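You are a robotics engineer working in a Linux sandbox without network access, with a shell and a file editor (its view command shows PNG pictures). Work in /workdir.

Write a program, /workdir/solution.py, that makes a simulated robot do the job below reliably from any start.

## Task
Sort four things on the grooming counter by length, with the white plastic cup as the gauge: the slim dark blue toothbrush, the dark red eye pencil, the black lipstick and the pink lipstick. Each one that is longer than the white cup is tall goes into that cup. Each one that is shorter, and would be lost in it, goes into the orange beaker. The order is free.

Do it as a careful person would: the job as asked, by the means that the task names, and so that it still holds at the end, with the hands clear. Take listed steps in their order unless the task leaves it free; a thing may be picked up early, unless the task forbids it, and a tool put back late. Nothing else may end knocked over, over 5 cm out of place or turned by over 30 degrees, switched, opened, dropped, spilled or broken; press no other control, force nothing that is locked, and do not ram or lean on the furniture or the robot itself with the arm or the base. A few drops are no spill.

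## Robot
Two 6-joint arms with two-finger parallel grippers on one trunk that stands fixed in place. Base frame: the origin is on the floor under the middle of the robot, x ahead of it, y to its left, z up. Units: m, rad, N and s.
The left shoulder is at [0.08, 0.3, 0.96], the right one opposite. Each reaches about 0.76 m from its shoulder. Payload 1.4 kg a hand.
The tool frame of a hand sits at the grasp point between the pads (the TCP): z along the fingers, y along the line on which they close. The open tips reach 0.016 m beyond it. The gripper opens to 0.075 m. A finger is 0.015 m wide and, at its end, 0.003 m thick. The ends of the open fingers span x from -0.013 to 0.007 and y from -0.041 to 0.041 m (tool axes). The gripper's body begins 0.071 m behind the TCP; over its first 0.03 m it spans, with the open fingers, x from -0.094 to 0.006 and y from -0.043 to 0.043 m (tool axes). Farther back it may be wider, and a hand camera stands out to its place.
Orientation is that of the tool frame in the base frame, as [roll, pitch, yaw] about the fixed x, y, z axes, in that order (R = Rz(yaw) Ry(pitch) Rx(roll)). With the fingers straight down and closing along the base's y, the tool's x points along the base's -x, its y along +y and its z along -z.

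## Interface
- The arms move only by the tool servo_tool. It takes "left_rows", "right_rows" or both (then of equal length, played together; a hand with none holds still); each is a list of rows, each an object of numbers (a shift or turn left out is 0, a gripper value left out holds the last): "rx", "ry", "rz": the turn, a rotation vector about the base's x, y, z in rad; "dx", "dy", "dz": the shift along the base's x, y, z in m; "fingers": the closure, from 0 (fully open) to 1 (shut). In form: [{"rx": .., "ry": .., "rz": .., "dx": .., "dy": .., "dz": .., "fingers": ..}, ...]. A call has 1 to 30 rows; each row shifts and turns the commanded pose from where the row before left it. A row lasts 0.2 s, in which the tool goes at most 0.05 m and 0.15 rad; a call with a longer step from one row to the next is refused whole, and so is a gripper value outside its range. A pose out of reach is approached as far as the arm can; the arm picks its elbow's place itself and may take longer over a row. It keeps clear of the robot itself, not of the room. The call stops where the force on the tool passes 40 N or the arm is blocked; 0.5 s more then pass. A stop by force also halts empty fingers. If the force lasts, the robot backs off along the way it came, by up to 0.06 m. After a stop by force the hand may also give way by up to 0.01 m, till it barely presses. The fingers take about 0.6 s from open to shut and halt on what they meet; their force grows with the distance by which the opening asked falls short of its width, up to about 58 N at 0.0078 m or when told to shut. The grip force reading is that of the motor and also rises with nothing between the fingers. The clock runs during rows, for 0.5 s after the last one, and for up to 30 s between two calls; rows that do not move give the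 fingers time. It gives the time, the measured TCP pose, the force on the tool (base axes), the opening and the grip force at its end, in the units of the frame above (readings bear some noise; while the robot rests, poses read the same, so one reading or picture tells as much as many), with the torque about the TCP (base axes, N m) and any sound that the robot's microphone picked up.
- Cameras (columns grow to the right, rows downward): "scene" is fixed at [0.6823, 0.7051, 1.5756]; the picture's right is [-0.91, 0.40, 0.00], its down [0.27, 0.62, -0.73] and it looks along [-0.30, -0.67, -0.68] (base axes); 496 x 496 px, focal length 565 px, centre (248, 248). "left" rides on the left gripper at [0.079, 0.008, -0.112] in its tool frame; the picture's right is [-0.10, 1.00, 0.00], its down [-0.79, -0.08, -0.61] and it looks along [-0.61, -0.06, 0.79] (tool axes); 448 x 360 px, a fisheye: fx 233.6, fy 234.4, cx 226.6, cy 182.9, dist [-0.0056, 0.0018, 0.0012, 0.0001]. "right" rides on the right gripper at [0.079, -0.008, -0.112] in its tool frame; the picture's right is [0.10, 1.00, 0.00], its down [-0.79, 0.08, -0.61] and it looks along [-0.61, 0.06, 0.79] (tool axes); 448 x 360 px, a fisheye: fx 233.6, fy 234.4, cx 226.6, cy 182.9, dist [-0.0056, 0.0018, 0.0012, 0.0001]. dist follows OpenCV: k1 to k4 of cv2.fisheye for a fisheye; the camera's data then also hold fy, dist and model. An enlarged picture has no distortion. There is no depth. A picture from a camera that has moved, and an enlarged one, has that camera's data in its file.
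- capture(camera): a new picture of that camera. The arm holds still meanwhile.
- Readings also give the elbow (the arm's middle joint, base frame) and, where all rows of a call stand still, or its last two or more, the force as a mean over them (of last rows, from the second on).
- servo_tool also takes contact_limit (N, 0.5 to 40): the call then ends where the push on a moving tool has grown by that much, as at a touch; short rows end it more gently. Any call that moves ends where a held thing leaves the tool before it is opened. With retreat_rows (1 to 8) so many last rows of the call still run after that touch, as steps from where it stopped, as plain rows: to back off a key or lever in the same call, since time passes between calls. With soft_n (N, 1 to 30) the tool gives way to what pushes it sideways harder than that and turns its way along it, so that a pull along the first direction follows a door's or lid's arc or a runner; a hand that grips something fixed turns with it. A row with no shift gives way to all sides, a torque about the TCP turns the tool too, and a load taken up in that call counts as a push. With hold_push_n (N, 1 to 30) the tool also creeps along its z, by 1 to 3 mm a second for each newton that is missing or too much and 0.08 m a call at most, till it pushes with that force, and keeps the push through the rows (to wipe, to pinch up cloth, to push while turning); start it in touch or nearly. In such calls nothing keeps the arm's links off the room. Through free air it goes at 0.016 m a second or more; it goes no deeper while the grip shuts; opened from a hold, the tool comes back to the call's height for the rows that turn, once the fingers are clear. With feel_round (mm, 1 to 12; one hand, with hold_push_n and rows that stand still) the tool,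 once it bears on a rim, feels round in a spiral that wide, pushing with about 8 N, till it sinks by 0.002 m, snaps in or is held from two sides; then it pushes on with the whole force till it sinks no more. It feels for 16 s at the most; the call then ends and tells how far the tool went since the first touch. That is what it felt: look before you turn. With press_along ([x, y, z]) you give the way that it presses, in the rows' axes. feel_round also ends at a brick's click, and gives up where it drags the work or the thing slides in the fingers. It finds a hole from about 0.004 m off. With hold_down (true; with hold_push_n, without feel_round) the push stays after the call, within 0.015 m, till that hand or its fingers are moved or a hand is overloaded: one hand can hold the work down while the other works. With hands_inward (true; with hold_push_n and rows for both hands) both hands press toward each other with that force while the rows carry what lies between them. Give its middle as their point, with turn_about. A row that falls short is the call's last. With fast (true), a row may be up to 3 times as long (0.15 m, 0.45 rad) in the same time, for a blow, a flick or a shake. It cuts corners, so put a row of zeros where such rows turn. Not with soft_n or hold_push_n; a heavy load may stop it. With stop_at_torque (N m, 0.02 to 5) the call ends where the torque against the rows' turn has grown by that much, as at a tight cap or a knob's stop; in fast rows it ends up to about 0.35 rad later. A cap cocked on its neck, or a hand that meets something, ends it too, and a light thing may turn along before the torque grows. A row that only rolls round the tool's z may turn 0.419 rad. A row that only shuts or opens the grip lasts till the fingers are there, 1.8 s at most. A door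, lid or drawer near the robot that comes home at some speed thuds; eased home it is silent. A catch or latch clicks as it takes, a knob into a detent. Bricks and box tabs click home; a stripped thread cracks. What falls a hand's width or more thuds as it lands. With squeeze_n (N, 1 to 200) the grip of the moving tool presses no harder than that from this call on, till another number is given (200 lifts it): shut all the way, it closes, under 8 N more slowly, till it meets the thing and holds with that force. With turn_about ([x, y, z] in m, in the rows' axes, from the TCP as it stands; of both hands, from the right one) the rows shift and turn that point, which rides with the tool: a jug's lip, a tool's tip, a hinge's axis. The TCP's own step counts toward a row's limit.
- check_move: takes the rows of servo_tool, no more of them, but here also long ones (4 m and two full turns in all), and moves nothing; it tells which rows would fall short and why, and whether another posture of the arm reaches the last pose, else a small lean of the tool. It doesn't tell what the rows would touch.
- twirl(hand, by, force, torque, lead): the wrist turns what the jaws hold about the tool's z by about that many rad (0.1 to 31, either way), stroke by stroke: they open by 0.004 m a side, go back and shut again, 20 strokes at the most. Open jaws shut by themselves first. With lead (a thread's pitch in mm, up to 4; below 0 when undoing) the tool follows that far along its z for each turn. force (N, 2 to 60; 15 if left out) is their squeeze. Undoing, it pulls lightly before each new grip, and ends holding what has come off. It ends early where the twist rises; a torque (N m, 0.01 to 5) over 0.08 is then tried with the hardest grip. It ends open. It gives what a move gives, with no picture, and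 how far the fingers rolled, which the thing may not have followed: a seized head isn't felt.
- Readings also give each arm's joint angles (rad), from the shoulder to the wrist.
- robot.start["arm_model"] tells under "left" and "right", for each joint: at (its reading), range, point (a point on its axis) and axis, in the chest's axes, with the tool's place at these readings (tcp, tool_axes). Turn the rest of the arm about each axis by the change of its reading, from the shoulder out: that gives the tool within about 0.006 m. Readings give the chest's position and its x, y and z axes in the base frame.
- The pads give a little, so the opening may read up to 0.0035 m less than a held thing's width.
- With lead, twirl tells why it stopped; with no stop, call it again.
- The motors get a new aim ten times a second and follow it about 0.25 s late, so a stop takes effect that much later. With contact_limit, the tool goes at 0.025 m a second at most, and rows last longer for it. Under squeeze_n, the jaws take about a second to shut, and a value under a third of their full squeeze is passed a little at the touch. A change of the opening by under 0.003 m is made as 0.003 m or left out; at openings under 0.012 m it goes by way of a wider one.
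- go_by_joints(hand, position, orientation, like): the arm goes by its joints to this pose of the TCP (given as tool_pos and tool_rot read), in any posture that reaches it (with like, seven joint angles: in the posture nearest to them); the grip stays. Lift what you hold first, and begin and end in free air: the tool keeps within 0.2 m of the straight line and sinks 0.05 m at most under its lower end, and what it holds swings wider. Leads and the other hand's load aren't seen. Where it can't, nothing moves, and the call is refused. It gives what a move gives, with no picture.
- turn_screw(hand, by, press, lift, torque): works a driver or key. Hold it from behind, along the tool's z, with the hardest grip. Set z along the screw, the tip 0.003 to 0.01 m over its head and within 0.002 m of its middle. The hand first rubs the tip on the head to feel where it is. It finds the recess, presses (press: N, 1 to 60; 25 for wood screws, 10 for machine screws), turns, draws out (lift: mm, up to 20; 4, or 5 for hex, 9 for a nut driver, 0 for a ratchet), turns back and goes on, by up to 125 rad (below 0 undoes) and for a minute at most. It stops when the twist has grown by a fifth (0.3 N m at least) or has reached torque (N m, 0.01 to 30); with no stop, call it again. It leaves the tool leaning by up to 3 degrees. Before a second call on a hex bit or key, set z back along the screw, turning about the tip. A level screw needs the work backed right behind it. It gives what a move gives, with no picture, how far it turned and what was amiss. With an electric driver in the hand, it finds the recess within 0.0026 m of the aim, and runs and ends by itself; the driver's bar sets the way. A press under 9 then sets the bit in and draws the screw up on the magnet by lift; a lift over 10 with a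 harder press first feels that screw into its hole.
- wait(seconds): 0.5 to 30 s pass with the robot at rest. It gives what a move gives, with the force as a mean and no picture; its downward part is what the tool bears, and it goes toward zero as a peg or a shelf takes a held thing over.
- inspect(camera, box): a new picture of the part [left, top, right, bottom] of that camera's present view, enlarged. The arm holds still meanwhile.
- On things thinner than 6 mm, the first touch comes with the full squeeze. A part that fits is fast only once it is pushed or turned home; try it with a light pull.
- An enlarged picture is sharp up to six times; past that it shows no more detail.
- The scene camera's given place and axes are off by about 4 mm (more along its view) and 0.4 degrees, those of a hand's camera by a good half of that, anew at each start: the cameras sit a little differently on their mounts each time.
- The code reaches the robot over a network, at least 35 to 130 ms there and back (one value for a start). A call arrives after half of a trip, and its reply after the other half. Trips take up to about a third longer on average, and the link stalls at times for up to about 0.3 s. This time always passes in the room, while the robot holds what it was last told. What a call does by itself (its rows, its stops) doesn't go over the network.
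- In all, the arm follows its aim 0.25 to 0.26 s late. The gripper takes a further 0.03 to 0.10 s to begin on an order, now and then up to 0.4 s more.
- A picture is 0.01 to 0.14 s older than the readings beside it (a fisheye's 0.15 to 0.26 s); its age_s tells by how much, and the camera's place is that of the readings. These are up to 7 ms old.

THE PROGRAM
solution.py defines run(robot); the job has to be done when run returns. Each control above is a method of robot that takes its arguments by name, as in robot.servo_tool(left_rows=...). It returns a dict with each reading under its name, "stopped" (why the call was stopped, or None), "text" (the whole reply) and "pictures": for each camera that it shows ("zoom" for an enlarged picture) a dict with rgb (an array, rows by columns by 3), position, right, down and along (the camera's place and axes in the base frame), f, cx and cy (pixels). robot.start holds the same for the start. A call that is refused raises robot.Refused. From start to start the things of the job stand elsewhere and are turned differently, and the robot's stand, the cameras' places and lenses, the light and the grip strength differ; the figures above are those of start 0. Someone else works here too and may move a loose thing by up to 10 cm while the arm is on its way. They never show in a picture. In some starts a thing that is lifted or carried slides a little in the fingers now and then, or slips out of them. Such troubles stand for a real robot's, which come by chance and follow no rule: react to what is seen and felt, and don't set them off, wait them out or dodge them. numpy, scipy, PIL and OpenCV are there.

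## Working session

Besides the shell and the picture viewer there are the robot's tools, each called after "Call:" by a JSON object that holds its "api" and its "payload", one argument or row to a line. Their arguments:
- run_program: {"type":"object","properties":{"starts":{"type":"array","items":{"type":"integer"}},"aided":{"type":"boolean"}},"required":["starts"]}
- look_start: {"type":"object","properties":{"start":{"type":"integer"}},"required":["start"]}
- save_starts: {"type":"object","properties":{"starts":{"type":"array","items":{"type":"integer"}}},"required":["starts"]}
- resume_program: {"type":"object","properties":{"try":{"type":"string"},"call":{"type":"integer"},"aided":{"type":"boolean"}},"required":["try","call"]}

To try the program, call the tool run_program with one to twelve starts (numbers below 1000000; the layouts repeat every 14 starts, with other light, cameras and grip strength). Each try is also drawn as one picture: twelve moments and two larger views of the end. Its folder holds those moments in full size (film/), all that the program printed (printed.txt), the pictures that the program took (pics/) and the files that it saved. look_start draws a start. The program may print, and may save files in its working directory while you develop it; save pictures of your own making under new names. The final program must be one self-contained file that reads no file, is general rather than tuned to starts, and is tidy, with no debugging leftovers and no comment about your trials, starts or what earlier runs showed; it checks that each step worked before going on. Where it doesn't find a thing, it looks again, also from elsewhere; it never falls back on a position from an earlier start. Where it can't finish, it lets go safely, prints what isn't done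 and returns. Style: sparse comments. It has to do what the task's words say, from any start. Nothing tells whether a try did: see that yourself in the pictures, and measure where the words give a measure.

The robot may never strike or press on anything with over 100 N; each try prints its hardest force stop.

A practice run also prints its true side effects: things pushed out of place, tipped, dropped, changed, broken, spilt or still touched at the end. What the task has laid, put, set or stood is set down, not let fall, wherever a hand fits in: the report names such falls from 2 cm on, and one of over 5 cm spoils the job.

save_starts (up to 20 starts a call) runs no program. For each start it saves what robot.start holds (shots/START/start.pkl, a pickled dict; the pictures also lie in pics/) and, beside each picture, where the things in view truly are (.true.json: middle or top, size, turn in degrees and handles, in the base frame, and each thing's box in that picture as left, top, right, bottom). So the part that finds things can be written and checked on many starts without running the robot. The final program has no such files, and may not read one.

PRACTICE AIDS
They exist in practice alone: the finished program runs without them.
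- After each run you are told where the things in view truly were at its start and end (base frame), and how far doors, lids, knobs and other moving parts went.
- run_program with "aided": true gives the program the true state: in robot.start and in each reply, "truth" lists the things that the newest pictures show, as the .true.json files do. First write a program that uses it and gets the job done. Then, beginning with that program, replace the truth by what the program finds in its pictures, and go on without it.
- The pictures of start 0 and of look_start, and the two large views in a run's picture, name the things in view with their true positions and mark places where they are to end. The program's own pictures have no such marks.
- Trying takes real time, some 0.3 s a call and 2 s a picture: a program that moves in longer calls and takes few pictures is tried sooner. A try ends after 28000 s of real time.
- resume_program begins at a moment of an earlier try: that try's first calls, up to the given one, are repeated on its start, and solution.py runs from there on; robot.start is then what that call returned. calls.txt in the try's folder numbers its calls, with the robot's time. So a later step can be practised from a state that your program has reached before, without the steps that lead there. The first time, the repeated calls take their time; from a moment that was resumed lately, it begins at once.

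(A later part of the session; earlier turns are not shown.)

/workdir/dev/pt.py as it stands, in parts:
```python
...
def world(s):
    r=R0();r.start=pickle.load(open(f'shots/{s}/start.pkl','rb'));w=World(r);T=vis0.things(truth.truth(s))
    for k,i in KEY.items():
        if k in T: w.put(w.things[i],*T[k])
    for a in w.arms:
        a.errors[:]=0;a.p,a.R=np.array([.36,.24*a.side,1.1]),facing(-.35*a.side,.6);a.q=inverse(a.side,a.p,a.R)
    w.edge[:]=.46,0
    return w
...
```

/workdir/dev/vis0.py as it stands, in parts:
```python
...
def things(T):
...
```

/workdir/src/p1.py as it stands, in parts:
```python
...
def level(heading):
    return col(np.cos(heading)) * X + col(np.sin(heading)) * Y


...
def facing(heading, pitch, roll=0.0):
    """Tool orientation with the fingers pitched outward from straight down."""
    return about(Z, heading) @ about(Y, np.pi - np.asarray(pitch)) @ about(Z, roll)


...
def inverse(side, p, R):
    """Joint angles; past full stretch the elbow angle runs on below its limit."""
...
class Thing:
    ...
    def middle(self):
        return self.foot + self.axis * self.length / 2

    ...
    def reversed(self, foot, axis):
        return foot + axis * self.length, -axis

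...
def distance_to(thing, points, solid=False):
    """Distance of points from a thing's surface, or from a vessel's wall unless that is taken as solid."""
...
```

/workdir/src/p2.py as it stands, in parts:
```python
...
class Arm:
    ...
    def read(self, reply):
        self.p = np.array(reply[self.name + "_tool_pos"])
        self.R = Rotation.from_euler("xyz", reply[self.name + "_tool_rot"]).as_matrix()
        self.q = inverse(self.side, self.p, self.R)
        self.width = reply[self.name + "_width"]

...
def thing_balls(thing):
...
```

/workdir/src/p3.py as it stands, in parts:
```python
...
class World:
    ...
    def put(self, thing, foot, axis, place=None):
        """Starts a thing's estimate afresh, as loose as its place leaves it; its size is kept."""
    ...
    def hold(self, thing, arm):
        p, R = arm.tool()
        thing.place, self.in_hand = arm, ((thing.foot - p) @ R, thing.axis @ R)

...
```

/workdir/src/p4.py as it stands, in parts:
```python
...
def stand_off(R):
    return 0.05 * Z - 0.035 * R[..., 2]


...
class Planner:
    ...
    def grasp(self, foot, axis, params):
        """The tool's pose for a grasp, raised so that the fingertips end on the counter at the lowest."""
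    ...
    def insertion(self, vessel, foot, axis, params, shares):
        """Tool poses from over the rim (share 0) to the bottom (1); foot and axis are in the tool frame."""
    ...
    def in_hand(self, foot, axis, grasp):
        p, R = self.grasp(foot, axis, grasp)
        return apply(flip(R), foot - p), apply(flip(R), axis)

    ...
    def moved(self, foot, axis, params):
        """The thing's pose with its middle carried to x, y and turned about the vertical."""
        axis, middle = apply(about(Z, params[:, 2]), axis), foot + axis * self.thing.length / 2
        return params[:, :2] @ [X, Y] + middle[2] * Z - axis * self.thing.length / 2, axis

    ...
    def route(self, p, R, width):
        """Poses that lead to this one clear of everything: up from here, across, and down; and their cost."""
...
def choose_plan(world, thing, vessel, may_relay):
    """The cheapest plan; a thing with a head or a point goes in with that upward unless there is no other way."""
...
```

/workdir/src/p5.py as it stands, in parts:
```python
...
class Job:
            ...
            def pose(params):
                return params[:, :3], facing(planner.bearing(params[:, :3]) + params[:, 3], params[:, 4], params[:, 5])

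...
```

View /tmp/a.jpg

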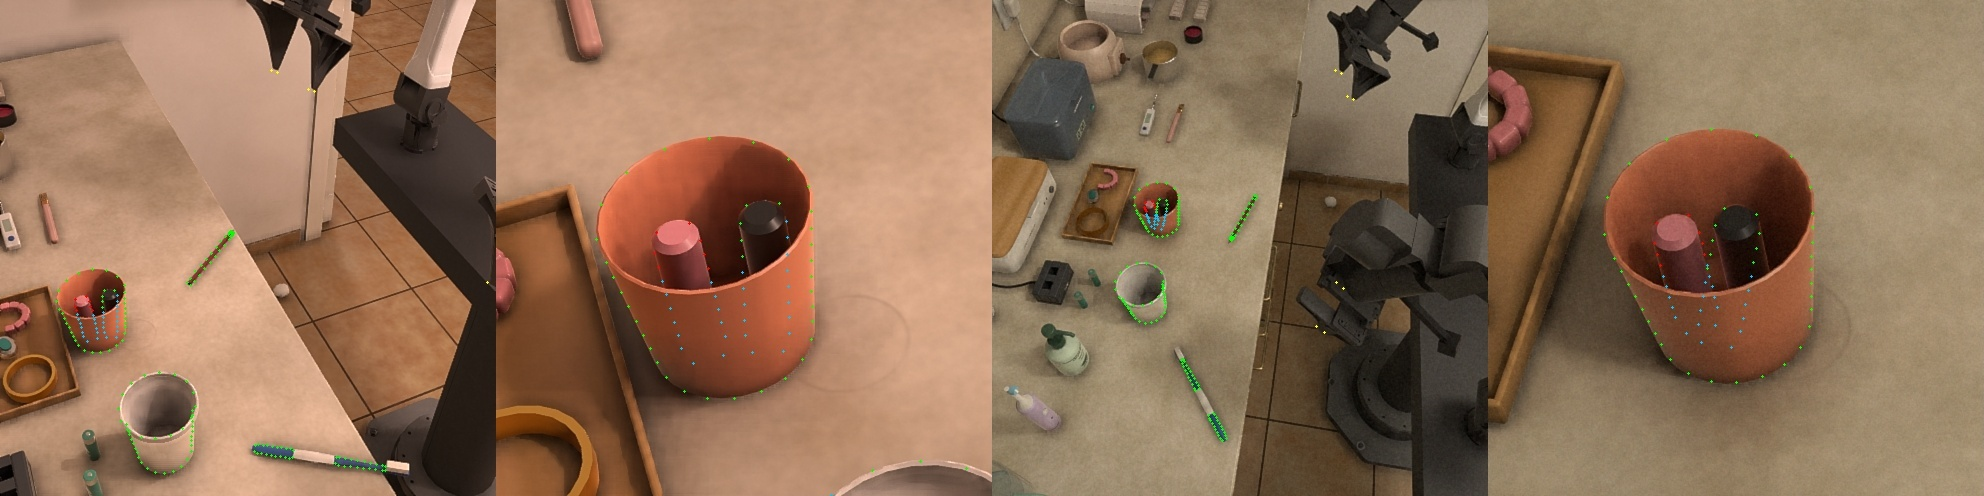

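```bash
cd /workdir; cp -r src src_v3; cat dev/pt.py; for s in 14 17 19 22 27; do grep -B6 "PICK None" runs/010_start$s/trace.txt runs/009_start$s/trace.txt -h 2>/dev/null | grep "look" | tail -1 | cut -c1-150;  grep -h "look1 \|look17 " runs/0{09,10}_start$s/trace.txt 2>/dev/null| grep -o "\(eye\|too\)@[^;]*" | tr '\n' ' '; echo; done
```

```text
import sys,pickle,time,glob;sys.path.insert(0,'dev')
exec(''.join(open(f).read() for f in sorted(glob.glob('src/p[1234].py'))))
import vis0,truth
np.set_printoptions(precision=2,suppress=True,linewidth=200)
KEY=dict(zip(['cup','beaker','pink','black','pencil','brush'],range(6)))
class R0: pass
def world(s):
    r=R0();r.start=pickle.load(open(f'shots/{s}/start.pkl','rb'));w=World(r);T=vis0.things(truth.truth(s))
    for k,i in KEY.items():
        if k in T: w.put(w.things[i],*T[k])
    for a in w.arms:
        a.errors[:]=0;a.p,a.R=np.array([.36,.24*a.side,1.1]),facing(-.35*a.side,.6);a.q=inverse(a.side,a.p,a.R)
    w.edge[:]=.46,0
    return w
def show(pl):
    P=pl.params;s=f"{pl.planner.arm.name[0]} {'D' if pl.direct else 'R'}{'s' if pl.swapped else ''} c={pl.cost:.1f} a={np.degrees(P[0]):.0f} spin={np.degrees(P[1]):.0f} s={P[2]*1e3:.0f} "
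    return s+(f"drop={P[6]*1e3:.0f} lean={np.degrees(P[7]):.0f}+{np.degrees(P[12]):.0f}" if pl.direct else f"to={P[4:6]} turn={np.degrees(P[6]):.0f} a2={np.degrees(P[7]):.0f},{np.degrees(P[8]):.0f}")
if __name__=='__main__':
  for s in map(int,sys.argv[1:]):
    w=world(s);out=[];t0=time.process_time()
    for t in w.items:
        if not t.known: continue
        v=w.cup if t.slim else w.beaker
        for n in range(3):
            pl=choose_plan(w,t,v,n<2);out.append(t.name[:3]+' '+show(pl))
            if pl.direct:
                f,a=pl.planner.in_hand(*pl.pose(),pl.params[:4]);p,R=pl.planner.insertion(v,f,a,pl.params[None,4:],[1]);p,R=p[0,0],R[0,0]
                w.put(t,p+R@f,R@a if t.slim else Z,v);break
            f,a=pl.planner.moved(*pl.pose(),pl.params[None,4:7]);f,a=f[0],a[0]
            if pl.swapped: f,a=pl.planner.reversed(f,a)
            w.put(t,f,a)
    print(s,'%.0fs'%(time.process_time()-t0),'\n   '.join(out),flush=True)
[109 188s] look19 1.7s eye@[549  51 854] el-0 az-143 x1.03 sc0.77
eye@[ 490 -162  854] el0 az-121 x1.00 sc0.71 too@[497 345 855] el0 az-150 x1.03 sc0.55 eye@[502  89 854] el0 az-143 x1.03 sc0.72 
[81 127s] look15 1.6s eye@[ 501 -117  854] el0 az73 x0.99 sc0.56
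eye@[526 -68 854] el0 az74 x0.99 sc0.75 too@[545 311 855] el-0 az-51 x1.03 sc0.60 
[82 132s] look15 1.6s eye@[ 536 -269  854] el0 az69 x1.02 sc0.68
eye@[ 526 -182  854] el0 az74 x1.01 sc0.75 too@[541 254 855] el0 az153 x1.03 sc0.60 
[117 197s] look21 1.4s too@[577 284 855] el0 az-145 x1.03 sc0.74
eye@[513 -76 854] el-0 az19 x1.01 sc0.77 too@[504 339 855] el0 az-148 x1.03 sc0.54 
[117 193s] look21 1.3s too@[575 335 855] el0 az141 x1.03 sc0.84
eye@[ 498 -119  854] el0 az82 x0.99 sc0.77 too@[541 294 855] el0 az128 x1.03 sc0.69 
```

```bash
cd /workdir; sed -i 's/pl.planner.reversed/t.reversed/' dev/pt.py; cat > dev/st.py <<'EOF'
__name__='x';exec(open('dev/pt.py').read())
def setarm(a,p,R,wd=None):
    a.p,a.R=p,R;a.q=inverse(a.side,p,R)
    if wd: a.width=wd
def parkall(w):
    for a in w.arms: setarm(a,np.array([.35,.24*a.side,1.1]),facing(-.35*a.side,.6),.075)
def rt(pl,p,R):
    c=pl.route(p,R,pl.arm.width)[1]
    return c if c<5 else min(c,pl.route(p,R,pl.arm.width)[1])
def scene(seed):
    g=np.random.default_rng(seed);w=world(seed%14)
    for k in g.permutation(6)[:2]:
        t=w.things[k];f0=t.foot.copy()
        for _ in range(200):
            t.foot[:]=f0+g.uniform(.05,.1)*level(g.uniform(0,6.3))
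            c,r=thing_balls(t)
            if (.51 if t.wall else .475)<t.middle[0]<.72 and all((distance_to(o,c,True)-r).min()>.012 for o in w.things if o is not t and o.known): break
        else: t.foot[:]=f0
    return w
def sim(w):
    out=[];tries={t:0 for t in w.items};rel=dict(tries);V=lambda t:w.cup if t.slim else w.beaker
    for _ in range(16):
        ready=[t for t in w.items if t.known and t.place is None and tries[t]<4]
        if not ready: break
        t=min(ready,key=lambda t:(tries[t]//2,t.length));v=V(t);parkall(w)
        pl=choose_plan(w,t,v,rel[t]<3);P=pl.planner;a=P.arm
        s=t.name[:3]+' %s%s%s%.0f'%(a.name[0],'D' if pl.direct else 'R','s'*pl.swapped,pl.cost)
        if pl.cost>P.LIMIT: tries[t]+=2;out.append(s+'!');continue
        p,R=P.grasp(*pl.pose(),pl.params[:4]);c=rt(P,p+stand_off(R),R)
        if c>5: s+='[go %.0f]'%c
        if c>P.LIMIT: tries[t]+=1;out.append(s+'!');continue
        setarm(a,p,R,2*t.radius);w.hold(t,a)
        if pl.direct:
            f,x=P.in_hand(*pl.pose(),pl.params[:4]);p,R=P.insertion(v,f,x,pl.params[None,4:],[0,1]);c=rt(P,p[0,0],R[0,0]);p,R=p[1,0],R[1,0]
            if pl.params[6]>.015: s+='(d%.0f)'%(pl.params[6]*1e3)
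            if c>5: s+='[carry %.0f]'%c
            if c>P.LIMIT: t.place=None;tries[t]+=1;out.append(s+'!');continue
            w.put(t,p+R@f,R@x if t.slim else Z,v)
        else:
            f,x=P.moved(*pl.pose(),pl.params[None,4:7]);f,x=f[0],x[0]
            if pl.swapped: f,x=t.reversed(f,x)
            w.put(t,f,x);rel[t]+=1
        out.append(s)
    return out,[t for t in w.items if t.known and t.place is None]
if sys.argv[0].endswith('st.py'):
  for seed in eval(sys.argv[1]):
    w=scene(seed);d=' '.join('%s(%.0f,%.0f,%.0f)'%(t.name[:3],*t.middle[:2]*100,np.degrees(np.arctan2(t.axis[1],t.axis[0]))) for t in w.things)
    out,left=sim(w)
    print(seed,'FAIL' if left else 'ok',', '.join(out),'\n     '+d if left else '',flush=True)
EOF
export OMP_NUM_THREADS=1 OPENBLAS_NUM_THREADS=1; (timeout 560 python dev/st.py 'range(0,14)' > /tmp/o1 2>&1 &  timeout 560 python dev/st.py 'range(14,28)' > /tmp/o2 2>&1; wait); cat /tmp/o1 /tmp/o2
```

```text
0 ok pin rD2, bla rD2, eye rRs4, eye lD3, too lRs2, too lD3 
1 ok pin rD1, bla rD2, eye rD4, too lRs4, too rD4 
2 ok pin rD2, bla rD1, eye rRs3, eye lD3, too lRs2, too lD3 
3 ok pin rD2, bla rD5(d21), eye lD5, too lD5 
4 ok pin rD1, bla rD4, eye rRs3, eye lD5, too lRs3, too rD5 
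5 ok pin rD1, bla rD2, eye rD6, too lRs2, too lD4 
6 ok pin rD2, bla rD2, eye lD4, too lRs2, too lD3 
7 ok pin rD1, bla rD2, eye rD6, too lD5 
8 ok pin rD2, bla lD3, eye rD6(d20), too lRs2, too lD4 
9 ok pin rD1, bla rD2, eye rD4, too lRs2, too lD3 
10 ok pin rD1, bla rD3, eye rD5, too lRs1, too lD4 
11 ok pin rD2, bla rD2, eye rD3, too lRs1, too lD4 
12 ok pin rD1, bla rD2, eye rD5, too lRs2, too lD3 
13 ok pin rD2, bla rD2, eye lD5, too lD5 
14 ok pin rD1, bla rD3, eye rD3, too lRs6, too rD6 
15 ok pin rD1, bla lD2, eye rD6(d23), too lRs4, too rD7 
16 ok pin rD2, bla rD2, eye rRs3, eye lD2, too lRs4, too rD5 
17 ok pin lD5, bla rD13(d27), eye lD5, too lD4 
18 ok pin rD2, bla rD2, eye rRs4, eye lD3, too lRs1, too lD3 
19 ok pin rD2, bla rD2, eye rD4, too lRs1, too lD2 
20 ok pin rD1, bla rD3, eye lD4, too lRs4, too rD7 
21 ok pin rD1, bla rD3(d17), eye rD5(d17), too lD5 
22 ok pin rD2, bla rD3, eye rD6(d21), too lRs2, too lD3 
23 ok pin rD1, bla rD1, eye rD4, too lD3 
24 ok pin rD2, bla rD3, eye rD3, too lRs2, too lD4 
25 ok pin rD2, bla rD4(d17), eye rD2, too lRs5, too rD4 
26 ok pin rD1, bla rD2, eye rRs3, eye rD4, too lRs10, too lD4 
27 ok pin rD2, bla rD3, eye rD4, too lD5 
```

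```bash
cd /workdir; export OMP_NUM_THREADS=1 OPENBLAS_NUM_THREADS=1; nohup nice python dev/st.py 'range(28,190)' > /tmp/st1.txt 2>&1 &
```

```text
(no output)
```

Call:
{"api": "run_program", "payload": {
  "starts": [101,102,103,104,105,106,107,108,109,110,111,113]
}}

```text
start 101: the program ran to its end; ended at 233 s after 140 calls; force stops 0; side effects: none; picture: runs/011_start101/film.png
truly, at the start (base frame, m): eye pencil middle [0.527, -0.064, 0.854], turned 74.0 degrees; rinsing cup middle [0.673, 0.173, 0.898], turned -7.0 degrees; lipstick middle [0.647, -0.14, 0.882], turned 90.0 degrees; measuring beaker middle [0.697, -0.023, 0.89], turned 110.0 degrees; lipstick middle [0.577, 0.05, 0.882], turned 90.0 degrees; spare toothbrush middle [0.544, 0.32, 0.858], turned -141.0 degrees; lipstick cap middle [0.647, -0.14, 0.901], turned 90.0 degrees; lipstick cap middle [0.577, 0.05, 0.901], turned 90.0 degrees; gel brush middle [0.735, -0.311, 0.856], turned -92.0 degrees; brush soap bottle middle [0.78, 0.3, 0.906], turned -90.0 degrees; electric toothbrush power button middle [0.763, 0.41, 0.94], slid to -0.0 (shut 0.0, open 0.002); brush soap bottle pump middle [0.774, 0.3, 0.99], slid to -0.0 (shut 0.0, open 0.014); electric toothbrush middle [0.78, 0.41, 0.95], turned -90.0 degrees; bath thermometer middle [0.801, -0.329, 0.856], turned -88.0 degrees; rechargeable battery middle [0.797, 0.19, 0.875], turned 90.0 degrees; rechargeable battery middle [0.787, 0.14, 0.875], turned 90.0 degrees
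truly, at the end (base frame, m): eye pencil middle [0.683, 0.175, 0.907], turned 47.0 degrees; rinsing cup middle [0.673, 0.173, 0.898], turned -7.0 degrees; measuring beaker middle [0.696, -0.022, 0.89], turned 113.0 degrees; spare toothbrush middle [0.684, 0.197, 0.936], turned -100.0 degrees; lipstick cap middle [0.69, -0.035, 0.905], turned 111.0 degrees; brush soap bottle pump middle [0.774, 0.3, 0.99], slid to -0.0 (shut 0.0, open 0.014)
truly, parts that move: electric toothbrush power button slides from 0 (shut) to 2 (open) mm: -0 at the start, -0 to -0 on the way, -0 at the end; brush soap bottle pump slides from 0 (shut) to 14 (open) mm: -0 at the start, -0 to -0 on the way, -0 at the end; toothbrush head turns from 0 (shut) to 360 (open) degrees: -0 at the start, -0 to -0 on the way, -0 at the end; nail drawer slides from 0 (shut) to 400 (open) mm: 0 at the start, 0 to 0 on the way, 0 at the end; dental drawer slides from 0 (shut) to 400 (open) mm: 0 at the start, 0 to 0 on the way, 0 at the end; UV sanitiser start button slides from 0 (shut) to 3 (open) mm: -0 at the start, -0 to -0 on the way, -0 at the end; bath thermometer power button slides from 0 (shut) to 2 (open) mm: -0 at the start, -0 to -0 on the way, -0 at the end; water flosser power button slides from 0 (shut) to 3 (open) mm: -0 at the start, -0 to -0 on the way, -0 at the end
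calls 140 clock 232.8 cpu 59

start 102: the program ran to its end; ended at 349 s after 194 calls; force stops 0; side effects: none; picture: runs/011_start102/film.png
truly, at the start (base frame, m): eye pencil middle [0.522, -0.165, 0.854], turned -175.0 degrees; rinsing cup middle [0.688, 0.055, 0.898], turned -91.0 degrees; lipstick middle [0.658, -0.24, 0.882], turned 90.0 degrees; measuring beaker middle [0.691, -0.113, 0.89], turned 157.0 degrees; lipstick middle [0.588, -0.05, 0.882], turned 90.0 degrees; spare toothbrush middle [0.517, 0.172, 0.858], turned 96.0 degrees; lipstick cap middle [0.658, -0.24, 0.901], turned 90.0 degrees; lipstick cap middle [0.588, -0.05, 0.901], turned 90.0 degrees; gel brush middle [0.735, -0.411, 0.856], turned -92.0 degrees; electric toothbrush power button middle [0.763, 0.31, 0.94], slid to -0.0 (shut 0.0, open 0.002); make-up drawer middle [0.681, 0.467, 0.707], slid to 0.0 (shut 0.0, open 0.4); electric toothbrush middle [0.78, 0.31, 0.95], turned -90.0 degrees; dental drawer middle [0.681, -0.108, 0.707], slid to 0.0 (shut 0.0, open 0.4); brush soap bottle middle [0.78, 0.2, 0.906], turned -90.0 degrees; brush soap bottle pump middle [0.774, 0.2, 0.99], slid to -0.0 (shut 0.0, open 0.014); toothbrush head middle [0.772, 0.31, 1.047], turned to -0.0 degrees (shut 0.0, open 360.0)
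truly, at the end (base frame, m): eye pencil middle [0.684, 0.047, 0.907], turned -92.0 degrees; rinsing cup middle [0.688, 0.055, 0.898], turned -91.0 degrees; measuring beaker middle [0.691, -0.113, 0.89], turned 157.0 degrees; spare toothbrush middle [0.687, 0.084, 0.933], turned -148.0 degrees; lipstick cap middle [0.671, -0.125, 0.905], turned 129.0 degrees; lipstick cap middle [0.701, -0.109, 0.905], turned 82.0 degrees; toothbrush head middle [0.772, 0.31, 1.047], turned to -0.0 degrees (shut 0.0, open 360.0); brush soap bottle pump middle [0.774, 0.2, 0.99], slid to -0.0 (shut 0.0, open 0.014); electric toothbrush power button middle [0.763, 0.31, 0.94], slid to -0.0 (shut 0.0, open 0.002)
truly, parts that move: electric toothbrush power button slides from 0 (shut) to 2 (open) mm: -0 at the start, -0 to -0 on the way, -0 at the end; make-up drawer slides from 0 (shut) to 400 (open) mm: 0 at the start, 0 to 0 on the way, 0 at the end; dental drawer slides from 0 (shut) to 400 (open) mm: 0 at the start, 0 to 0 on the way, 0 at the end; brush soap bottle pump slides from 0 (shut) to 14 (open) mm: -0 at the start, -0 to -0 on the way, -0 at the end; toothbrush head turns from 0 (shut) to 360 (open) degrees: -0 at the start, -0 to -0 on the way, -0 at the end; UV sanitiser start button slides from 0 (shut) to 3 (open) mm: -0 at the start, -0 to -0 on the way, -0 at the end; bath thermometer power button slides from 0 (shut) to 2 (open) mm: -0 at the start, -0 to -0 on the way, -0 at the end; spares drawer slides from 0 (shut) to 400 (open) mm: 0 at the start, 0 to 0 on the way, 0 at the end
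calls 194 clock 348.6 cpu 81

start 103: the program ran to its end; ended at 476 s after 265 calls; force stops 0; side effects: none; picture: runs/011_start103/film.png
truly, at the start (base frame, m): eye pencil middle [0.529, -0.184, 0.854], turned 73.0 degrees; rinsing cup middle [0.683, 0.078, 0.898], turned -1.0 degrees; lipstick middle [0.61, -0.204, 0.882], turned 90.0 degrees; measuring beaker middle [0.614, -0.027, 0.89], turned -3.0 degrees; lipstick middle [0.54, -0.014, 0.882], turned 90.0 degrees; spare toothbrush middle [0.551, 0.253, 0.858], turned 63.0 degrees; lipstick cap middle [0.61, -0.204, 0.901], turned 90.0 degrees; lipstick cap middle [0.54, -0.014, 0.901], turned 90.0 degrees; gel brush middle [0.735, -0.411, 0.856], turned -92.0 degrees; electric toothbrush power button middle [0.763, 0.31, 0.94], slid to -0.0 (shut 0.0, open 0.002); make-up drawer middle [0.681, 0.467, 0.707], slid to 0.0 (shut 0.0, open 0.4); electric toothbrush middle [0.78, 0.31, 0.95], turned -90.0 degrees; dental drawer middle [0.681, -0.108, 0.707], slid to 0.0 (shut 0.0, open 0.4); brush soap bottle middle [0.78, 0.2, 0.906], turned -90.0 degrees; brush soap bottle pump middle [0.774, 0.2, 0.99], slid to -0.0 (shut 0.0, open 0.014); rechargeable battery middle [0.76, 0.126, 0.875], turned 90.0 degrees
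truly, at the end (base frame, m): eye pencil middle [0.698, 0.083, 0.909], turned -37.0 degrees; rinsing cup middle [0.683, 0.078, 0.898], turned -1.0 degrees; lipstick middle [0.595, -0.032, 0.886], turned 86.0 degrees; measuring beaker middle [0.614, -0.027, 0.89], turned -3.0 degrees; spare toothbrush middle [0.698, 0.097, 0.935], turned -73.0 degrees; lipstick cap middle [0.595, -0.032, 0.905], turned 86.0 degrees; lipstick cap middle [0.624, -0.021, 0.905], turned 96.0 degrees; brush soap bottle pump middle [0.774, 0.2, 0.99], slid to -0.0 (shut 0.0, open 0.014)
truly, parts that move: electric toothbrush power button slides from 0 (shut) to 2 (open) mm: -0 at the start, -0 to -0 on the way, -0 at the end; make-up drawer slides from 0 (shut) to 400 (open) mm: 0 at the start, 0 to 0 on the way, 0 at the end; dental drawer slides from 0 (shut) to 400 (open) mm: 0 at the start, 0 to 0 on the way, 0 at the end; brush soap bottle pump slides from 0 (shut) to 14 (open) mm: -0 at the start, -0 to -0 on the way, -0 at the end; toothbrush head turns from 0 (shut) to 360 (open) degrees: -0 at the start, -0 to -0 on the way, -0 at the end; bath thermometer power button slides from 0 (shut) to 2 (open) mm: -0 at the start, -0 to -0 on the way, -0 at the end; water flosser power button slides from 0 (shut) to 3 (open) mm: -0 at the start, -0 to -0 on the way, -0 at the end; cream drawer slides from 0 (shut) to 400 (open) mm: 0 at the start, 0 to 0 on the way, 0 at the end
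calls 265 clock 475.1 cpu 113

start 104: the program ran to its end; ended at 364 s after 206 calls; force stops 0; side effects: none; picture: runs/011_start104/film.png
truly, at the start (base frame, m): eye pencil middle [0.503, -0.1, 0.854], turned 85.0 degrees; rinsing cup middle [0.634, 0.131, 0.898], turned 173.0 degrees; lipstick middle [0.61, -0.152, 0.882], turned 90.0 degrees; measuring beaker middle [0.637, -0.047, 0.89], turned -76.0 degrees; lipstick middle [0.54, 0.038, 0.882], turned 90.0 degrees; spare toothbrush middle [0.518, 0.33, 0.858], turned 106.0 degrees; lipstick cap middle [0.61, -0.152, 0.901], turned 90.0 degrees; lipstick cap middle [0.54, 0.038, 0.901], turned 90.0 degrees; gel brush middle [0.735, -0.361, 0.856], turned -92.0 degrees; electric toothbrush power button middle [0.763, 0.36, 0.94], slid to -0.0 (shut 0.0, open 0.002); rechargeable battery middle [0.76, 0.178, 0.875], turned 90.0 degrees; brush soap bottle middle [0.78, 0.25, 0.906], turned -90.0 degrees; electric toothbrush middle [0.78, 0.36, 0.95], turned -90.0 degrees; rechargeable battery middle [0.75, 0.128, 0.875], turned 90.0 degrees; brush soap bottle pump middle [0.774, 0.25, 0.99], slid to -0.0 (shut 0.0, open 0.014); make-up drawer middle [0.681, 0.517, 0.707], slid to 0.0 (shut 0.0, open 0.4)
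truly, at the end (base frame, m): eye pencil middle [0.645, 0.122, 0.908], turned 10.0 degrees; rinsing cup middle [0.634, 0.131, 0.898], turned 173.0 degrees; measuring beaker middle [0.637, -0.048, 0.89], turned -77.0 degrees; spare toothbrush middle [0.635, 0.105, 0.934], turned -102.0 degrees; lipstick cap middle [0.622, -0.055, 0.905], turned 117.0 degrees; lipstick cap middle [0.652, -0.043, 0.905], turned 85.0 degrees; brush soap bottle pump middle [0.774, 0.25, 0.99], slid to -0.0 (shut 0.0, open 0.014)
truly, parts that move: electric toothbrush power button slides from 0 (shut) to 2 (open) mm: -0 at the start, -0 to -0 on the way, -0 at the end; brush soap bottle pump slides from 0 (shut) to 14 (open) mm: -0 at the start, -0 to -0 on the way, -0 at the end; make-up drawer slides from 0 (shut) to 400 (open) mm: 0 at the start, 0 to 0 on the way, 0 at the end; toothbrush head turns from 0 (shut) to 360 (open) degrees: -0 at the start, -0 to -0 on the way, -0 at the end; dental drawer slides from 0 (shut) to 400 (open) mm: 0 at the start, 0 to 0 on the way, 0 at the end; UV sanitiser start button slides from 0 (shut) to 3 (open) mm: -0 at the start, -0 to -0 on the way, -0 at the end; bath thermometer power button slides from 0 (shut) to 2 (open) mm: -0 at the start, -0 to -0 on the way, -0 at the end; water flosser power button slides from 0 (shut) to 3 (open) mm: -0 at the start, -0 to -0 on the way, -0 at the end
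calls 206 clock 363.2 cpu 93

start 105: the program ran to its end; ended at 239 s after 140 calls; force stops 0; side effects: none; picture: runs/011_start105/film.png
truly, at the start (base frame, m): eye pencil middle [0.467, -0.078, 0.854], turned 90.0 degrees; rinsing cup middle [0.619, 0.141, 0.898], turned -87.0 degrees; lipstick middle [0.557, -0.14, 0.882], turned 90.0 degrees; measuring beaker middle [0.569, -0.053, 0.89], turned -143.0 degrees; lipstick middle [0.487, 0.05, 0.882], turned 90.0 degrees; spare toothbrush middle [0.479, 0.334, 0.858], turned 8.0 degrees; lipstick cap middle [0.557, -0.14, 0.901], turned 90.0 degrees; lipstick cap middle [0.487, 0.05, 0.901], turned 90.0 degrees; rechargeable battery middle [0.707, 0.19, 0.875], turned 90.0 degrees; rechargeable battery middle [0.697, 0.14, 0.875], turned 90.0 degrees; brush soap bottle middle [0.78, 0.3, 0.906], turned -90.0 degrees; brush soap bottle pump middle [0.774, 0.3, 0.99], slid to -0.0 (shut 0.0, open 0.014); mouth guard middle [0.747, -0.11, 0.86], turned 90.0 degrees; electric toothbrush middle [0.78, 0.41, 0.95], turned -90.0 degrees; make-up drawer middle [0.681, 0.567, 0.707], slid to 0.0 (shut 0.0, open 0.4); jewellery tray middle [0.747, -0.05, 0.858], turned -90.0 degrees
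truly, at the end (base frame, m): eye pencil middle [0.624, 0.148, 0.907], turned 35.0 degrees; rinsing cup middle [0.619, 0.141, 0.898], turned -87.0 degrees; measuring beaker middle [0.569, -0.054, 0.89], turned -144.0 degrees; spare toothbrush middle [0.644, 0.148, 0.936], turned -96.0 degrees; lipstick cap middle [0.554, -0.062, 0.905], turned 84.0 degrees; lipstick cap middle [0.583, -0.046, 0.905], turned 82.0 degrees; rechargeable battery middle [0.707, 0.19, 0.875], turned 90.0 degrees; rechargeable battery middle [0.697, 0.14, 0.875], turned 90.0 degrees; brush soap bottle pump middle [0.774, 0.3, 0.99], slid to -0.0 (shut 0.0, open 0.014)
truly, parts that move: brush soap bottle pump slides from 0 (shut) to 14 (open) mm: -0 at the start, -0 to -0 on the way, -0 at the end; make-up drawer slides from 0 (shut) to 400 (open) mm: 0 at the start, 0 to 0 on the way, 0 at the end; nail drawer slides from 0 (shut) to 400 (open) mm: 0 at the start, 0 to 0 on the way, 0 at the end; dental drawer slides from 0 (shut) to 400 (open) mm: 0 at the start, 0 to 0 on the way, 0 at the end; bath thermometer power button slides from 0 (shut) to 2 (open) mm: -0 at the start, -0 to -0 on the way, -0 at the end; spares drawer slides from 0 (shut) to 400 (open) mm: 0 at the start, 0 to 0 on the way, 0 at the end; toothbrush head turns from 0 (shut) to 360 (open) degrees: -0 at the start, -0 to -0 on the way, -0 at the end; electric toothbrush power button slides from 0 (shut) to 2 (open) mm: -0 at the start, -0 to -0 on the way, -0 at the end
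calls 140 clock 238.4 cpu 60

start 106: the program ran to its end; ended at 324 s after 183 calls; force stops 0; side effects: none; picture: runs/011_start106/film.png
truly, at the start (base frame, m): eye pencil middle [0.511, -0.082, 0.854], turned 18.0 degrees; rinsing cup middle [0.604, 0.197, 0.898], turned -106.0 degrees; lipstick middle [0.564, -0.14, 0.882], turned 90.0 degrees; measuring beaker middle [0.618, 0.028, 0.89], turned 14.0 degrees; lipstick middle [0.494, 0.05, 0.882], turned 90.0 degrees; spare toothbrush middle [0.51, 0.336, 0.858], turned 122.0 degrees; lipstick cap middle [0.564, -0.14, 0.901], turned 90.0 degrees; lipstick cap middle [0.494, 0.05, 0.901], turned 90.0 degrees; rechargeable battery middle [0.714, 0.19, 0.875], turned 90.0 degrees; gel brush middle [0.735, -0.311, 0.856], turned -92.0 degrees; rechargeable battery middle [0.704, 0.14, 0.875], turned 90.0 degrees; brush soap bottle middle [0.78, 0.3, 0.906], turned -90.0 degrees; electric toothbrush power button middle [0.763, 0.41, 0.94], slid to -0.0 (shut 0.0, open 0.002); brush soap bottle pump middle [0.774, 0.3, 0.99], slid to -0.0 (shut 0.0, open 0.014); electric toothbrush middle [0.78, 0.41, 0.95], turned -90.0 degrees; bath thermometer middle [0.801, -0.329, 0.856], turned -88.0 degrees
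truly, at the end (base frame, m): eye pencil middle [0.615, 0.2, 0.907], turned 58.0 degrees; rinsing cup middle [0.604, 0.197, 0.898], turned -106.0 degrees; measuring beaker middle [0.617, 0.03, 0.89], turned 16.0 degrees; spare toothbrush middle [0.616, 0.176, 0.936], turned -148.0 degrees; lipstick cap middle [0.605, 0.04, 0.905], turned 106.0 degrees; lipstick cap middle [0.629, 0.021, 0.905], turned 128.0 degrees; rechargeable battery middle [0.714, 0.19, 0.875], turned 90.0 degrees; rechargeable battery middle [0.704, 0.14, 0.875], turned 90.0 degrees; brush soap bottle pump middle [0.774, 0.3, 0.99], slid to -0.0 (shut 0.0, open 0.014)
truly, parts that move: electric toothbrush power button slides from 0 (shut) to 2 (open) mm: -0 at the start, -0 to -0 on the way, -0 at the end; brush soap bottle pump slides from 0 (shut) to 14 (open) mm: -0 at the start, -0 to -0 on the way, -0 at the end; nail drawer slides from 0 (shut) to 400 (open) mm: 0 at the start, 0 to 0 on the way, 0 at the end; dental drawer slides from 0 (shut) to 400 (open) mm: 0 at the start, 0 to 0 on the way, 0 at the end; bath thermometer power button slides from 0 (shut) to 2 (open) mm: -0 at the start, -0 to -0 on the way, -0 at the end; toothbrush head turns from 0 (shut) to 360 (open) degrees: -0 at the start, -0 to -0 on the way, -0 at the end; water flosser power button slides from 0 (shut) to 3 (open) mm: -0 at the start, -0 to -0 on the way, -0 at the end; make-up drawer slides from 0 (shut) to 400 (open) mm: 0 at the start, 0 to 0 on the way, 0 at the end
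calls 183 clock 323.7 cpu 77

start 107: the program ran to its end; ended at 250 s after 151 calls; force stops 0; side effects: none; picture: runs/011_start107/film.png
truly, at the start (base frame, m): eye pencil middle [0.468, -0.178, 0.854], turned 90.0 degrees; rinsing cup middle [0.621, 0.074, 0.898], turned -81.0 degrees; lipstick middle [0.558, -0.24, 0.882], turned 90.0 degrees; measuring beaker middle [0.565, -0.155, 0.89], turned 112.0 degrees; lipstick middle [0.488, -0.05, 0.882], turned 90.0 degrees; spare toothbrush middle [0.508, 0.174, 0.858], turned 127.0 degrees; lipstick cap middle [0.558, -0.24, 0.901], turned 90.0 degrees; lipstick cap middle [0.488, -0.05, 0.901], turned 90.0 degrees; gel brush middle [0.735, -0.411, 0.856], turned -92.0 degrees; mouth guard middle [0.748, -0.21, 0.86], turned 90.0 degrees; electric toothbrush power button middle [0.763, 0.31, 0.94], slid to -0.0 (shut 0.0, open 0.002); rechargeable battery middle [0.708, 0.09, 0.875], turned 90.0 degrees; make-up drawer middle [0.681, 0.467, 0.707], slid to 0.0 (shut 0.0, open 0.4); jewellery tray middle [0.748, -0.15, 0.858], turned -90.0 degrees; electric toothbrush middle [0.78, 0.31, 0.95], turned -90.0 degrees; dental drawer middle [0.681, -0.108, 0.707], slid to 0.0 (shut 0.0, open 0.4)
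truly, at the end (base frame, m): eye pencil middle [0.632, 0.072, 0.907], turned 32.0 degrees; rinsing cup middle [0.621, 0.074, 0.898], turned -81.0 degrees; measuring beaker middle [0.565, -0.156, 0.89], turned 112.0 degrees; spare toothbrush middle [0.637, 0.094, 0.934], turned -119.0 degrees; lipstick cap middle [0.552, -0.157, 0.905], turned 63.0 degrees; lipstick cap middle [0.579, -0.153, 0.905], turned 80.0 degrees; toothbrush head middle [0.772, 0.31, 1.047], turned to -0.0 degrees (shut 0.0, open 360.0); brush soap bottle pump middle [0.774, 0.2, 0.99], slid to -0.0 (shut 0.0, open 0.014); rechargeable battery middle [0.708, 0.09, 0.875], turned 90.0 degrees
truly, parts that move: electric toothbrush power button slides from 0 (shut) to 2 (open) mm: -0 at the start, -0 to -0 on the way, -0 at the end; make-up drawer slides from 0 (shut) to 400 (open) mm: 0 at the start, 0 to 0 on the way, 0 at the end; dental drawer slides from 0 (shut) to 400 (open) mm: 0 at the start, 0 to 0 on the way, 0 at the end; toothbrush head turns from 0 (shut) to 360 (open) degrees: -0 at the start, -0 to -0 on the way, -0 at the end; brush soap bottle pump slides from 0 (shut) to 14 (open) mm: -0 at the start, -0 to -0 on the way, -0 at the end; bath thermometer power button slides from 0 (shut) to 2 (open) mm: -0 at the start, -0 to -0 on the way, -0 at the end
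calls 151 clock 249.8 cpu 62

start 108: the program ran to its end; ended at 297 s after 172 calls; force stops 0; side effects: none; picture: runs/011_start108/film.png
truly, at the start (base frame, m): eye pencil middle [0.5, -0.11, 0.854], turned 150.0 degrees; rinsing cup middle [0.667, 0.131, 0.898], turned 48.0 degrees; lipstick middle [0.61, -0.155, 0.882], turned 90.0 degrees; measuring beaker middle [0.63, -0.043, 0.89], turned -27.0 degrees; lipstick middle [0.54, 0.035, 0.882], turned 90.0 degrees; spare toothbrush middle [0.516, 0.269, 0.858], turned 100.0 degrees; lipstick cap middle [0.61, -0.155, 0.901], turned 90.0 degrees; lipstick cap middle [0.54, 0.035, 0.901], turned 90.0 degrees; gel brush middle [0.735, -0.361, 0.856], turned -92.0 degrees; electric toothbrush power button middle [0.763, 0.36, 0.94], slid to -0.0 (shut 0.0, open 0.002); rechargeable battery middle [0.76, 0.175, 0.875], turned 90.0 degrees; brush soap bottle middle [0.78, 0.25, 0.906], turned -90.0 degrees; electric toothbrush middle [0.78, 0.36, 0.95], turned -90.0 degrees; brush soap bottle pump middle [0.774, 0.25, 0.99], slid to -0.0 (shut 0.0, open 0.014); rechargeable battery middle [0.75, 0.125, 0.875], turned 90.0 degrees; make-up drawer middle [0.681, 0.517, 0.707], slid to 0.0 (shut 0.0, open 0.4)
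truly, at the end (base frame, m): eye pencil middle [0.652, 0.116, 0.912], turned -102.0 degrees; rinsing cup middle [0.667, 0.13, 0.898], turned 49.0 degrees; measuring beaker middle [0.63, -0.043, 0.89], turned -27.0 degrees; spare toothbrush middle [0.68, 0.109, 0.934], turned -86.0 degrees; lipstick cap middle [0.618, -0.047, 0.905], turned 77.0 degrees; lipstick cap middle [0.644, -0.051, 0.905], turned 90.0 degrees; brush soap bottle pump middle [0.774, 0.25, 0.99], slid to -0.0 (shut 0.0, open 0.014)
truly, parts that move: electric toothbrush power button slides from 0 (shut) to 2 (open) mm: -0 at the start, -0 to -0 on the way, -0 at the end; brush soap bottle pump slides from 0 (shut) to 14 (open) mm: -0 at the start, -0 to -0 on the way, -0 at the end; make-up drawer slides from 0 (shut) to 400 (open) mm: 0 at the start, 0 to 0 on the way, 0 at the end; toothbrush head turns from 0 (shut) to 360 (open) degrees: -0 at the start, -0 to -0 on the way, -0 at the end; dental drawer slides from 0 (shut) to 400 (open) mm: 0 at the start, 0 to 0 on the way, 0 at the end; UV sanitiser start button slides from 0 (shut) to 3 (open) mm: -0 at the start, -0 to -0 on the way, -0 at the end; spares drawer slides from 0 (shut) to 400 (open) mm: 0 at the start, 0 to 0 on the way, 0 at the end; water flosser power button slides from 0 (shut) to 3 (open) mm: -0 at the start, -0 to -0 on the way, -0 at the end
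calls 172 clock 296.2 cpu 72

start 109: the program ran to its end; ended at 293 s after 169 calls; force stops 0; side effects: none; picture: runs/011_start109/film.png
truly, at the start (base frame, m): eye pencil middle [0.528, -0.149, 0.854], turned 141.0 degrees; rinsing cup middle [0.6, 0.039, 0.898], turned 92.0 degrees; lipstick middle [0.564, -0.24, 0.882], turned 90.0 degrees; measuring beaker middle [0.639, -0.156, 0.89], turned 88.0 degrees; lipstick middle [0.494, -0.05, 0.882], turned 90.0 degrees; spare toothbrush middle [0.516, 0.282, 0.858], turned 79.0 degrees; lipstick cap middle [0.564, -0.24, 0.901], turned 90.0 degrees; lipstick cap middle [0.494, -0.05, 0.901], turned 90.0 degrees; gel brush middle [0.735, -0.411, 0.856], turned -92.0 degrees; mouth guard middle [0.754, -0.21, 0.86], turned 90.0 degrees; electric toothbrush power button middle [0.763, 0.31, 0.94], slid to -0.0 (shut 0.0, open 0.002); make-up drawer middle [0.681, 0.467, 0.707], slid to 0.0 (shut 0.0, open 0.4); rechargeable battery middle [0.714, 0.09, 0.875], turned 90.0 degrees; electric toothbrush middle [0.78, 0.31, 0.95], turned -90.0 degrees; dental drawer middle [0.681, -0.108, 0.707], slid to 0.0 (shut 0.0, open 0.4); jewellery tray middle [0.754, -0.15, 0.858], turned -90.0 degrees
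truly, at the end (base frame, m): eye pencil middle [0.602, 0.055, 0.91], turned 97.0 degrees; rinsing cup middle [0.6, 0.039, 0.898], turned 92.0 degrees; measuring beaker middle [0.638, -0.156, 0.89], turned 88.0 degrees; spare toothbrush middle [0.606, 0.059, 0.937], turned -25.0 degrees; lipstick cap middle [0.618, -0.154, 0.905], turned 63.0 degrees; lipstick cap middle [0.652, -0.156, 0.905], turned 74.0 degrees; brush soap bottle pump middle [0.774, 0.2, 0.99], slid to -0.0 (shut 0.0, open 0.014)
truly, parts that move: electric toothbrush power button slides from 0 (shut) to 2 (open) mm: -0 at the start, -0 to -0 on the way, -0 at the end; make-up drawer slides from 0 (shut) to 400 (open) mm: 0 at the start, 0 to 0 on the way, 0 at the end; dental drawer slides from 0 (shut) to 400 (open) mm: 0 at the start, 0 to 0 on the way, 0 at the end; toothbrush head turns from 0 (shut) to 360 (open) degrees: -0 at the start, -0 to -0 on the way, -0 at the end; brush soap bottle pump slides from 0 (shut) to 14 (open) mm: -0 at the start, -0 to -0 on the way, -0 at the end; bath thermometer power button slides from 0 (shut) to 2 (open) mm: -0 at the start, -0 to -0 on the way, -0 at the end; spares drawer slides from 0 (shut) to 400 (open) mm: 0 at the start, 0 to 0 on the way, 0 at the end
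calls 169 clock 292.6 cpu 71

start 110: the program ran to its end; ended at 360 s after 195 calls; force stops 0; side effects: none; picture: runs/011_start110/film.png
truly, at the start (base frame, m): eye pencil middle [0.471, -0.128, 0.854], turned 90.0 degrees; rinsing cup middle [0.606, 0.128, 0.898], turned 72.0 degrees; lipstick middle [0.561, -0.19, 0.882], turned 90.0 degrees; measuring beaker middle [0.547, -0.089, 0.89], turned -94.0 degrees; lipstick middle [0.491, 0.0, 0.882], turned 90.0 degrees; spare toothbrush middle [0.514, 0.237, 0.858], turned 66.0 degrees; lipstick cap middle [0.561, -0.19, 0.901], turned 90.0 degrees; lipstick cap middle [0.491, 0.0, 0.901], turned 90.0 degrees; rechargeable battery middle [0.711, 0.14, 0.875], turned 90.0 degrees; rechargeable battery middle [0.701, 0.09, 0.875], turned 90.0 degrees; mouth guard middle [0.751, -0.16, 0.86], turned 90.0 degrees; brush soap bottle middle [0.78, 0.25, 0.906], turned -90.0 degrees; electric toothbrush middle [0.78, 0.36, 0.95], turned -90.0 degrees; brush soap bottle pump middle [0.774, 0.25, 0.99], slid to -0.0 (shut 0.0, open 0.014); make-up drawer middle [0.681, 0.517, 0.707], slid to 0.0 (shut 0.0, open 0.4); bath thermometer middle [0.801, -0.379, 0.856], turned -88.0 degrees
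truly, at the end (base frame, m): eye pencil middle [0.607, 0.137, 0.907], turned 58.0 degrees; rinsing cup middle [0.606, 0.128, 0.898], turned 72.0 degrees; measuring beaker middle [0.546, -0.094, 0.89], turned -90.0 degrees; spare toothbrush middle [0.624, 0.149, 0.933], turned -172.0 degrees; lipstick cap middle [0.533, -0.096, 0.905], turned 66.0 degrees; lipstick cap middle [0.562, -0.103, 0.905], turned 83.0 degrees; rechargeable battery middle [0.711, 0.14, 0.875], turned 90.0 degrees; rechargeable battery middle [0.701, 0.09, 0.875], turned 90.0 degrees
truly, parts that move: brush soap bottle pump slides from 0 (shut) to 14 (open) mm: -0 at the start, -0 to -0 on the way, -0 at the end; make-up drawer slides from 0 (shut) to 400 (open) mm: 0 at the start, 0 to 0 on the way, 0 at the end; toothbrush head turns from 0 (shut) to 360 (open) degrees: -0 at the start, -0 to -0 on the way, -0 at the end; dental drawer slides from 0 (shut) to 400 (open) mm: 0 at the start, 0 to 0 on the way, 0 at the end; bath thermometer power button slides from 0 (shut) to 2 (open) mm: -0 at the start, -0 to -0 on the way, -0 at the end; electric toothbrush power button slides from 0 (shut) to 2 (open) mm: -0 at the start, -0 to -0 on the way, -0 at the end; facial steamer switch turns from 0 (shut) to 24 (open) degrees: -0 at the start, -0 to -0 on the way, -0 at the end; cream drawer slides from 0 (shut) to 400 (open) mm: 0 at the start, 0 to 0 on the way, 0 at the end
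calls 195 clock 359.1 cpu 87

start 111: the program ran to its end; ended at 250 s after 141 calls; force stops 0; side effects: none; picture: runs/011_start111/film.png
truly, at the start (base frame, m): eye pencil middle [0.5, -0.122, 0.854], turned 82.0 degrees; rinsing cup middle [0.606, 0.123, 0.898], turned 65.0 degrees; lipstick middle [0.564, -0.19, 0.882], turned 90.0 degrees; measuring beaker middle [0.621, -0.047, 0.89], turned 67.0 degrees; lipstick middle [0.494, 0.0, 0.882], turned 90.0 degrees; spare toothbrush middle [0.543, 0.29, 0.858], turned 38.0 degrees; lipstick cap middle [0.564, -0.19, 0.901], turned 90.0 degrees; lipstick cap middle [0.494, 0.0, 0.901], turned 90.0 degrees; gel brush middle [0.735, -0.361, 0.856], turned -92.0 degrees; rechargeable battery middle [0.714, 0.14, 0.875], turned 90.0 degrees; rechargeable battery middle [0.704, 0.09, 0.875], turned 90.0 degrees; electric toothbrush power button middle [0.763, 0.36, 0.94], slid to -0.0 (shut 0.0, open 0.002); mouth guard middle [0.754, -0.16, 0.86], turned 90.0 degrees; brush soap bottle middle [0.78, 0.25, 0.906], turned -90.0 degrees; electric toothbrush middle [0.78, 0.36, 0.95], turned -90.0 degrees; brush soap bottle pump middle [0.774, 0.25, 0.99], slid to -0.0 (shut 0.0, open 0.014)
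truly, at the end (base frame, m): eye pencil middle [0.616, 0.126, 0.907], turned -20.0 degrees; rinsing cup middle [0.606, 0.123, 0.898], turned 64.0 degrees; measuring beaker middle [0.618, -0.048, 0.89], turned 67.0 degrees; spare toothbrush middle [0.628, 0.111, 0.936], turned -134.0 degrees; lipstick cap middle [0.598, -0.047, 0.905], turned 132.0 degrees; lipstick cap middle [0.629, -0.042, 0.905], turned 83.0 degrees; brush soap bottle pump middle [0.774, 0.25, 0.99], slid to -0.0 (shut 0.0, open 0.014); rechargeable battery middle [0.714, 0.14, 0.875], turned 90.0 degrees; toothbrush head middle [0.772, 0.36, 1.047], turned to -0.0 degrees (shut 0.0, open 360.0); rechargeable battery middle [0.704, 0.09, 0.875], turned 90.0 degrees
truly, parts that move: electric toothbrush power button slides from 0 (shut) to 2 (open) mm: -0 at the start, -0 to -0 on the way, -0 at the end; brush soap bottle pump slides from 0 (shut) to 14 (open) mm: -0 at the start, -0 to -0 on the way, -0 at the end; toothbrush head turns from 0 (shut) to 360 (open) degrees: -0 at the start, -0 to -0 on the way, -0 at the end; dental drawer slides from 0 (shut) to 400 (open) mm: 0 at the start, 0 to 0 on the way, 0 at the end; bath thermometer power button slides from 0 (shut) to 2 (open) mm: -0 at the start, -0 to -0 on the way, -0 at the end; make-up drawer slides from 0 (shut) to 400 (open) mm: 0 at the start, 0 to 0 on the way, 0 at the end
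calls 141 clock 249.5 cpu 59

start 113: the program ran to its end; ended at 294 s after 170 calls; force stops 0; side effects: none; picture: runs/011_start113/film.png
truly, at the start (base frame, m): eye pencil middle [0.466, -0.078, 0.854], turned 90.0 degrees; rinsing cup middle [0.616, 0.127, 0.898], turned 102.0 degrees; lipstick middle [0.556, -0.14, 0.882], turned 90.0 degrees; measuring beaker middle [0.581, -0.034, 0.89], turned -43.0 degrees; lipstick middle [0.486, 0.05, 0.882], turned 90.0 degrees; spare toothbrush middle [0.535, 0.275, 0.858], turned 106.0 degrees; lipstick cap middle [0.556, -0.14, 0.901], turned 90.0 degrees; lipstick cap middle [0.486, 0.05, 0.901], turned 90.0 degrees; rechargeable battery middle [0.706, 0.19, 0.875], turned 90.0 degrees; rechargeable battery middle [0.696, 0.14, 0.875], turned 90.0 degrees; brush soap bottle middle [0.78, 0.3, 0.906], turned -90.0 degrees; electric toothbrush power button middle [0.763, 0.41, 0.94], slid to -0.0 (shut 0.0, open 0.002); brush soap bottle pump middle [0.774, 0.3, 0.99], slid to -0.0 (shut 0.0, open 0.014); mouth guard middle [0.746, -0.11, 0.86], turned 90.0 degrees; electric toothbrush middle [0.78, 0.41, 0.95], turned -90.0 degrees; toothbrush head middle [0.772, 0.41, 1.047], turned to -0.0 degrees (shut 0.0, open 360.0)
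truly, at the end (base frame, m): eye pencil middle [0.623, 0.136, 0.907], turned 11.0 degrees; rinsing cup middle [0.616, 0.127, 0.898], turned 102.0 degrees; measuring beaker middle [0.581, -0.033, 0.89], turned -43.0 degrees; spare toothbrush middle [0.64, 0.128, 0.936], turned -87.0 degrees; lipstick cap middle [0.571, -0.027, 0.905], turned 63.0 degrees; lipstick cap middle [0.593, -0.038, 0.905], turned 94.0 degrees; rechargeable battery middle [0.696, 0.14, 0.875], turned 90.0 degrees; rechargeable battery middle [0.706, 0.19, 0.875], turned 90.0 degrees; brush soap bottle pump middle [0.774, 0.3, 0.99], slid to -0.0 (shut 0.0, open 0.014)
truly, parts that move: electric toothbrush power button slides from 0 (shut) to 2 (open) mm: -0 at the start, -0 to -0 on the way, -0 at the end; brush soap bottle pump slides from 0 (shut) to 14 (open) mm: -0 at the start, -0 to -0 on the way, -0 at the end; toothbrush head turns from 0 (shut) to 360 (open) degrees: -0 at the start, -0 to -0 on the way, -0 at the end; nail drawer slides from 0 (shut) to 400 (open) mm: 0 at the start, 0 to 0 on the way, 0 at the end; dental drawer slides from 0 (shut) to 400 (open) mm: 0 at the start, 0 to 0 on the way, 0 at the end; spares drawer slides from 0 (shut) to 400 (open) mm: 0 at the start, 0 to 0 on the way, 0 at the end; make-up drawer slides from 0 (shut) to 400 (open) mm: 0 at the start, 0 to 0 on the way, 0 at the end
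calls 170 clock 293.1 cpu 71
```

```bash
cd /workdir; python dev/ev.py runs/011_* | sed 's/{[0-9]*:[a-z]*? 0\.[01][0-9]}//g' | grep "start\|<[A-Za-z]\{4,\}\|d1[5-9]\|d2[0-9]"; grep -c . /tmp/st1.txt; grep -A1 "FAIL" /tmp/st1.txt; grep -v FAIL /tmp/st1.txt | grep "!\|\["
```

```text
011_start101 
   bla rD 5.2   w=20.8 61/61 (c4.3 d17 o30) {13:bla<ora> 0.55} 
011_start102 
   bla rD 7.5 w=20.2 63/63  63/63  (c3.6 d16 o30) {13:bla<ora> 0.62} 
011_start103 
   eye lD 4.3 w=6.7 <stopped in row 16 (left hand): the held thing left the tool; the comma@113> <INSERT False@113> {20:eye 0.71} 
   too lD 3.7 w=9.5 <stopped in row 19 (left hand): the held thing left the tool; the comma@221> <INSERT False@221> {37:too 0.74} 
011_start104 
   eye rD 5.2 {15:eye 0.73} <PICK None@81> 
011_start105 
011_start106 
   bla rDs 5.6 <PICK False@44> {9:bla 0.85} 
011_start107 
   eye rD 5.5 {15:eye 0.73} <PICK None@81> 
011_start108 
011_start109 
011_start110 
011_start111 
   bla lD 8.0 w=19.8 63/63 (c3.2 d15 o36) {13:bla<ora> 0.54} 
011_start113 
74
```

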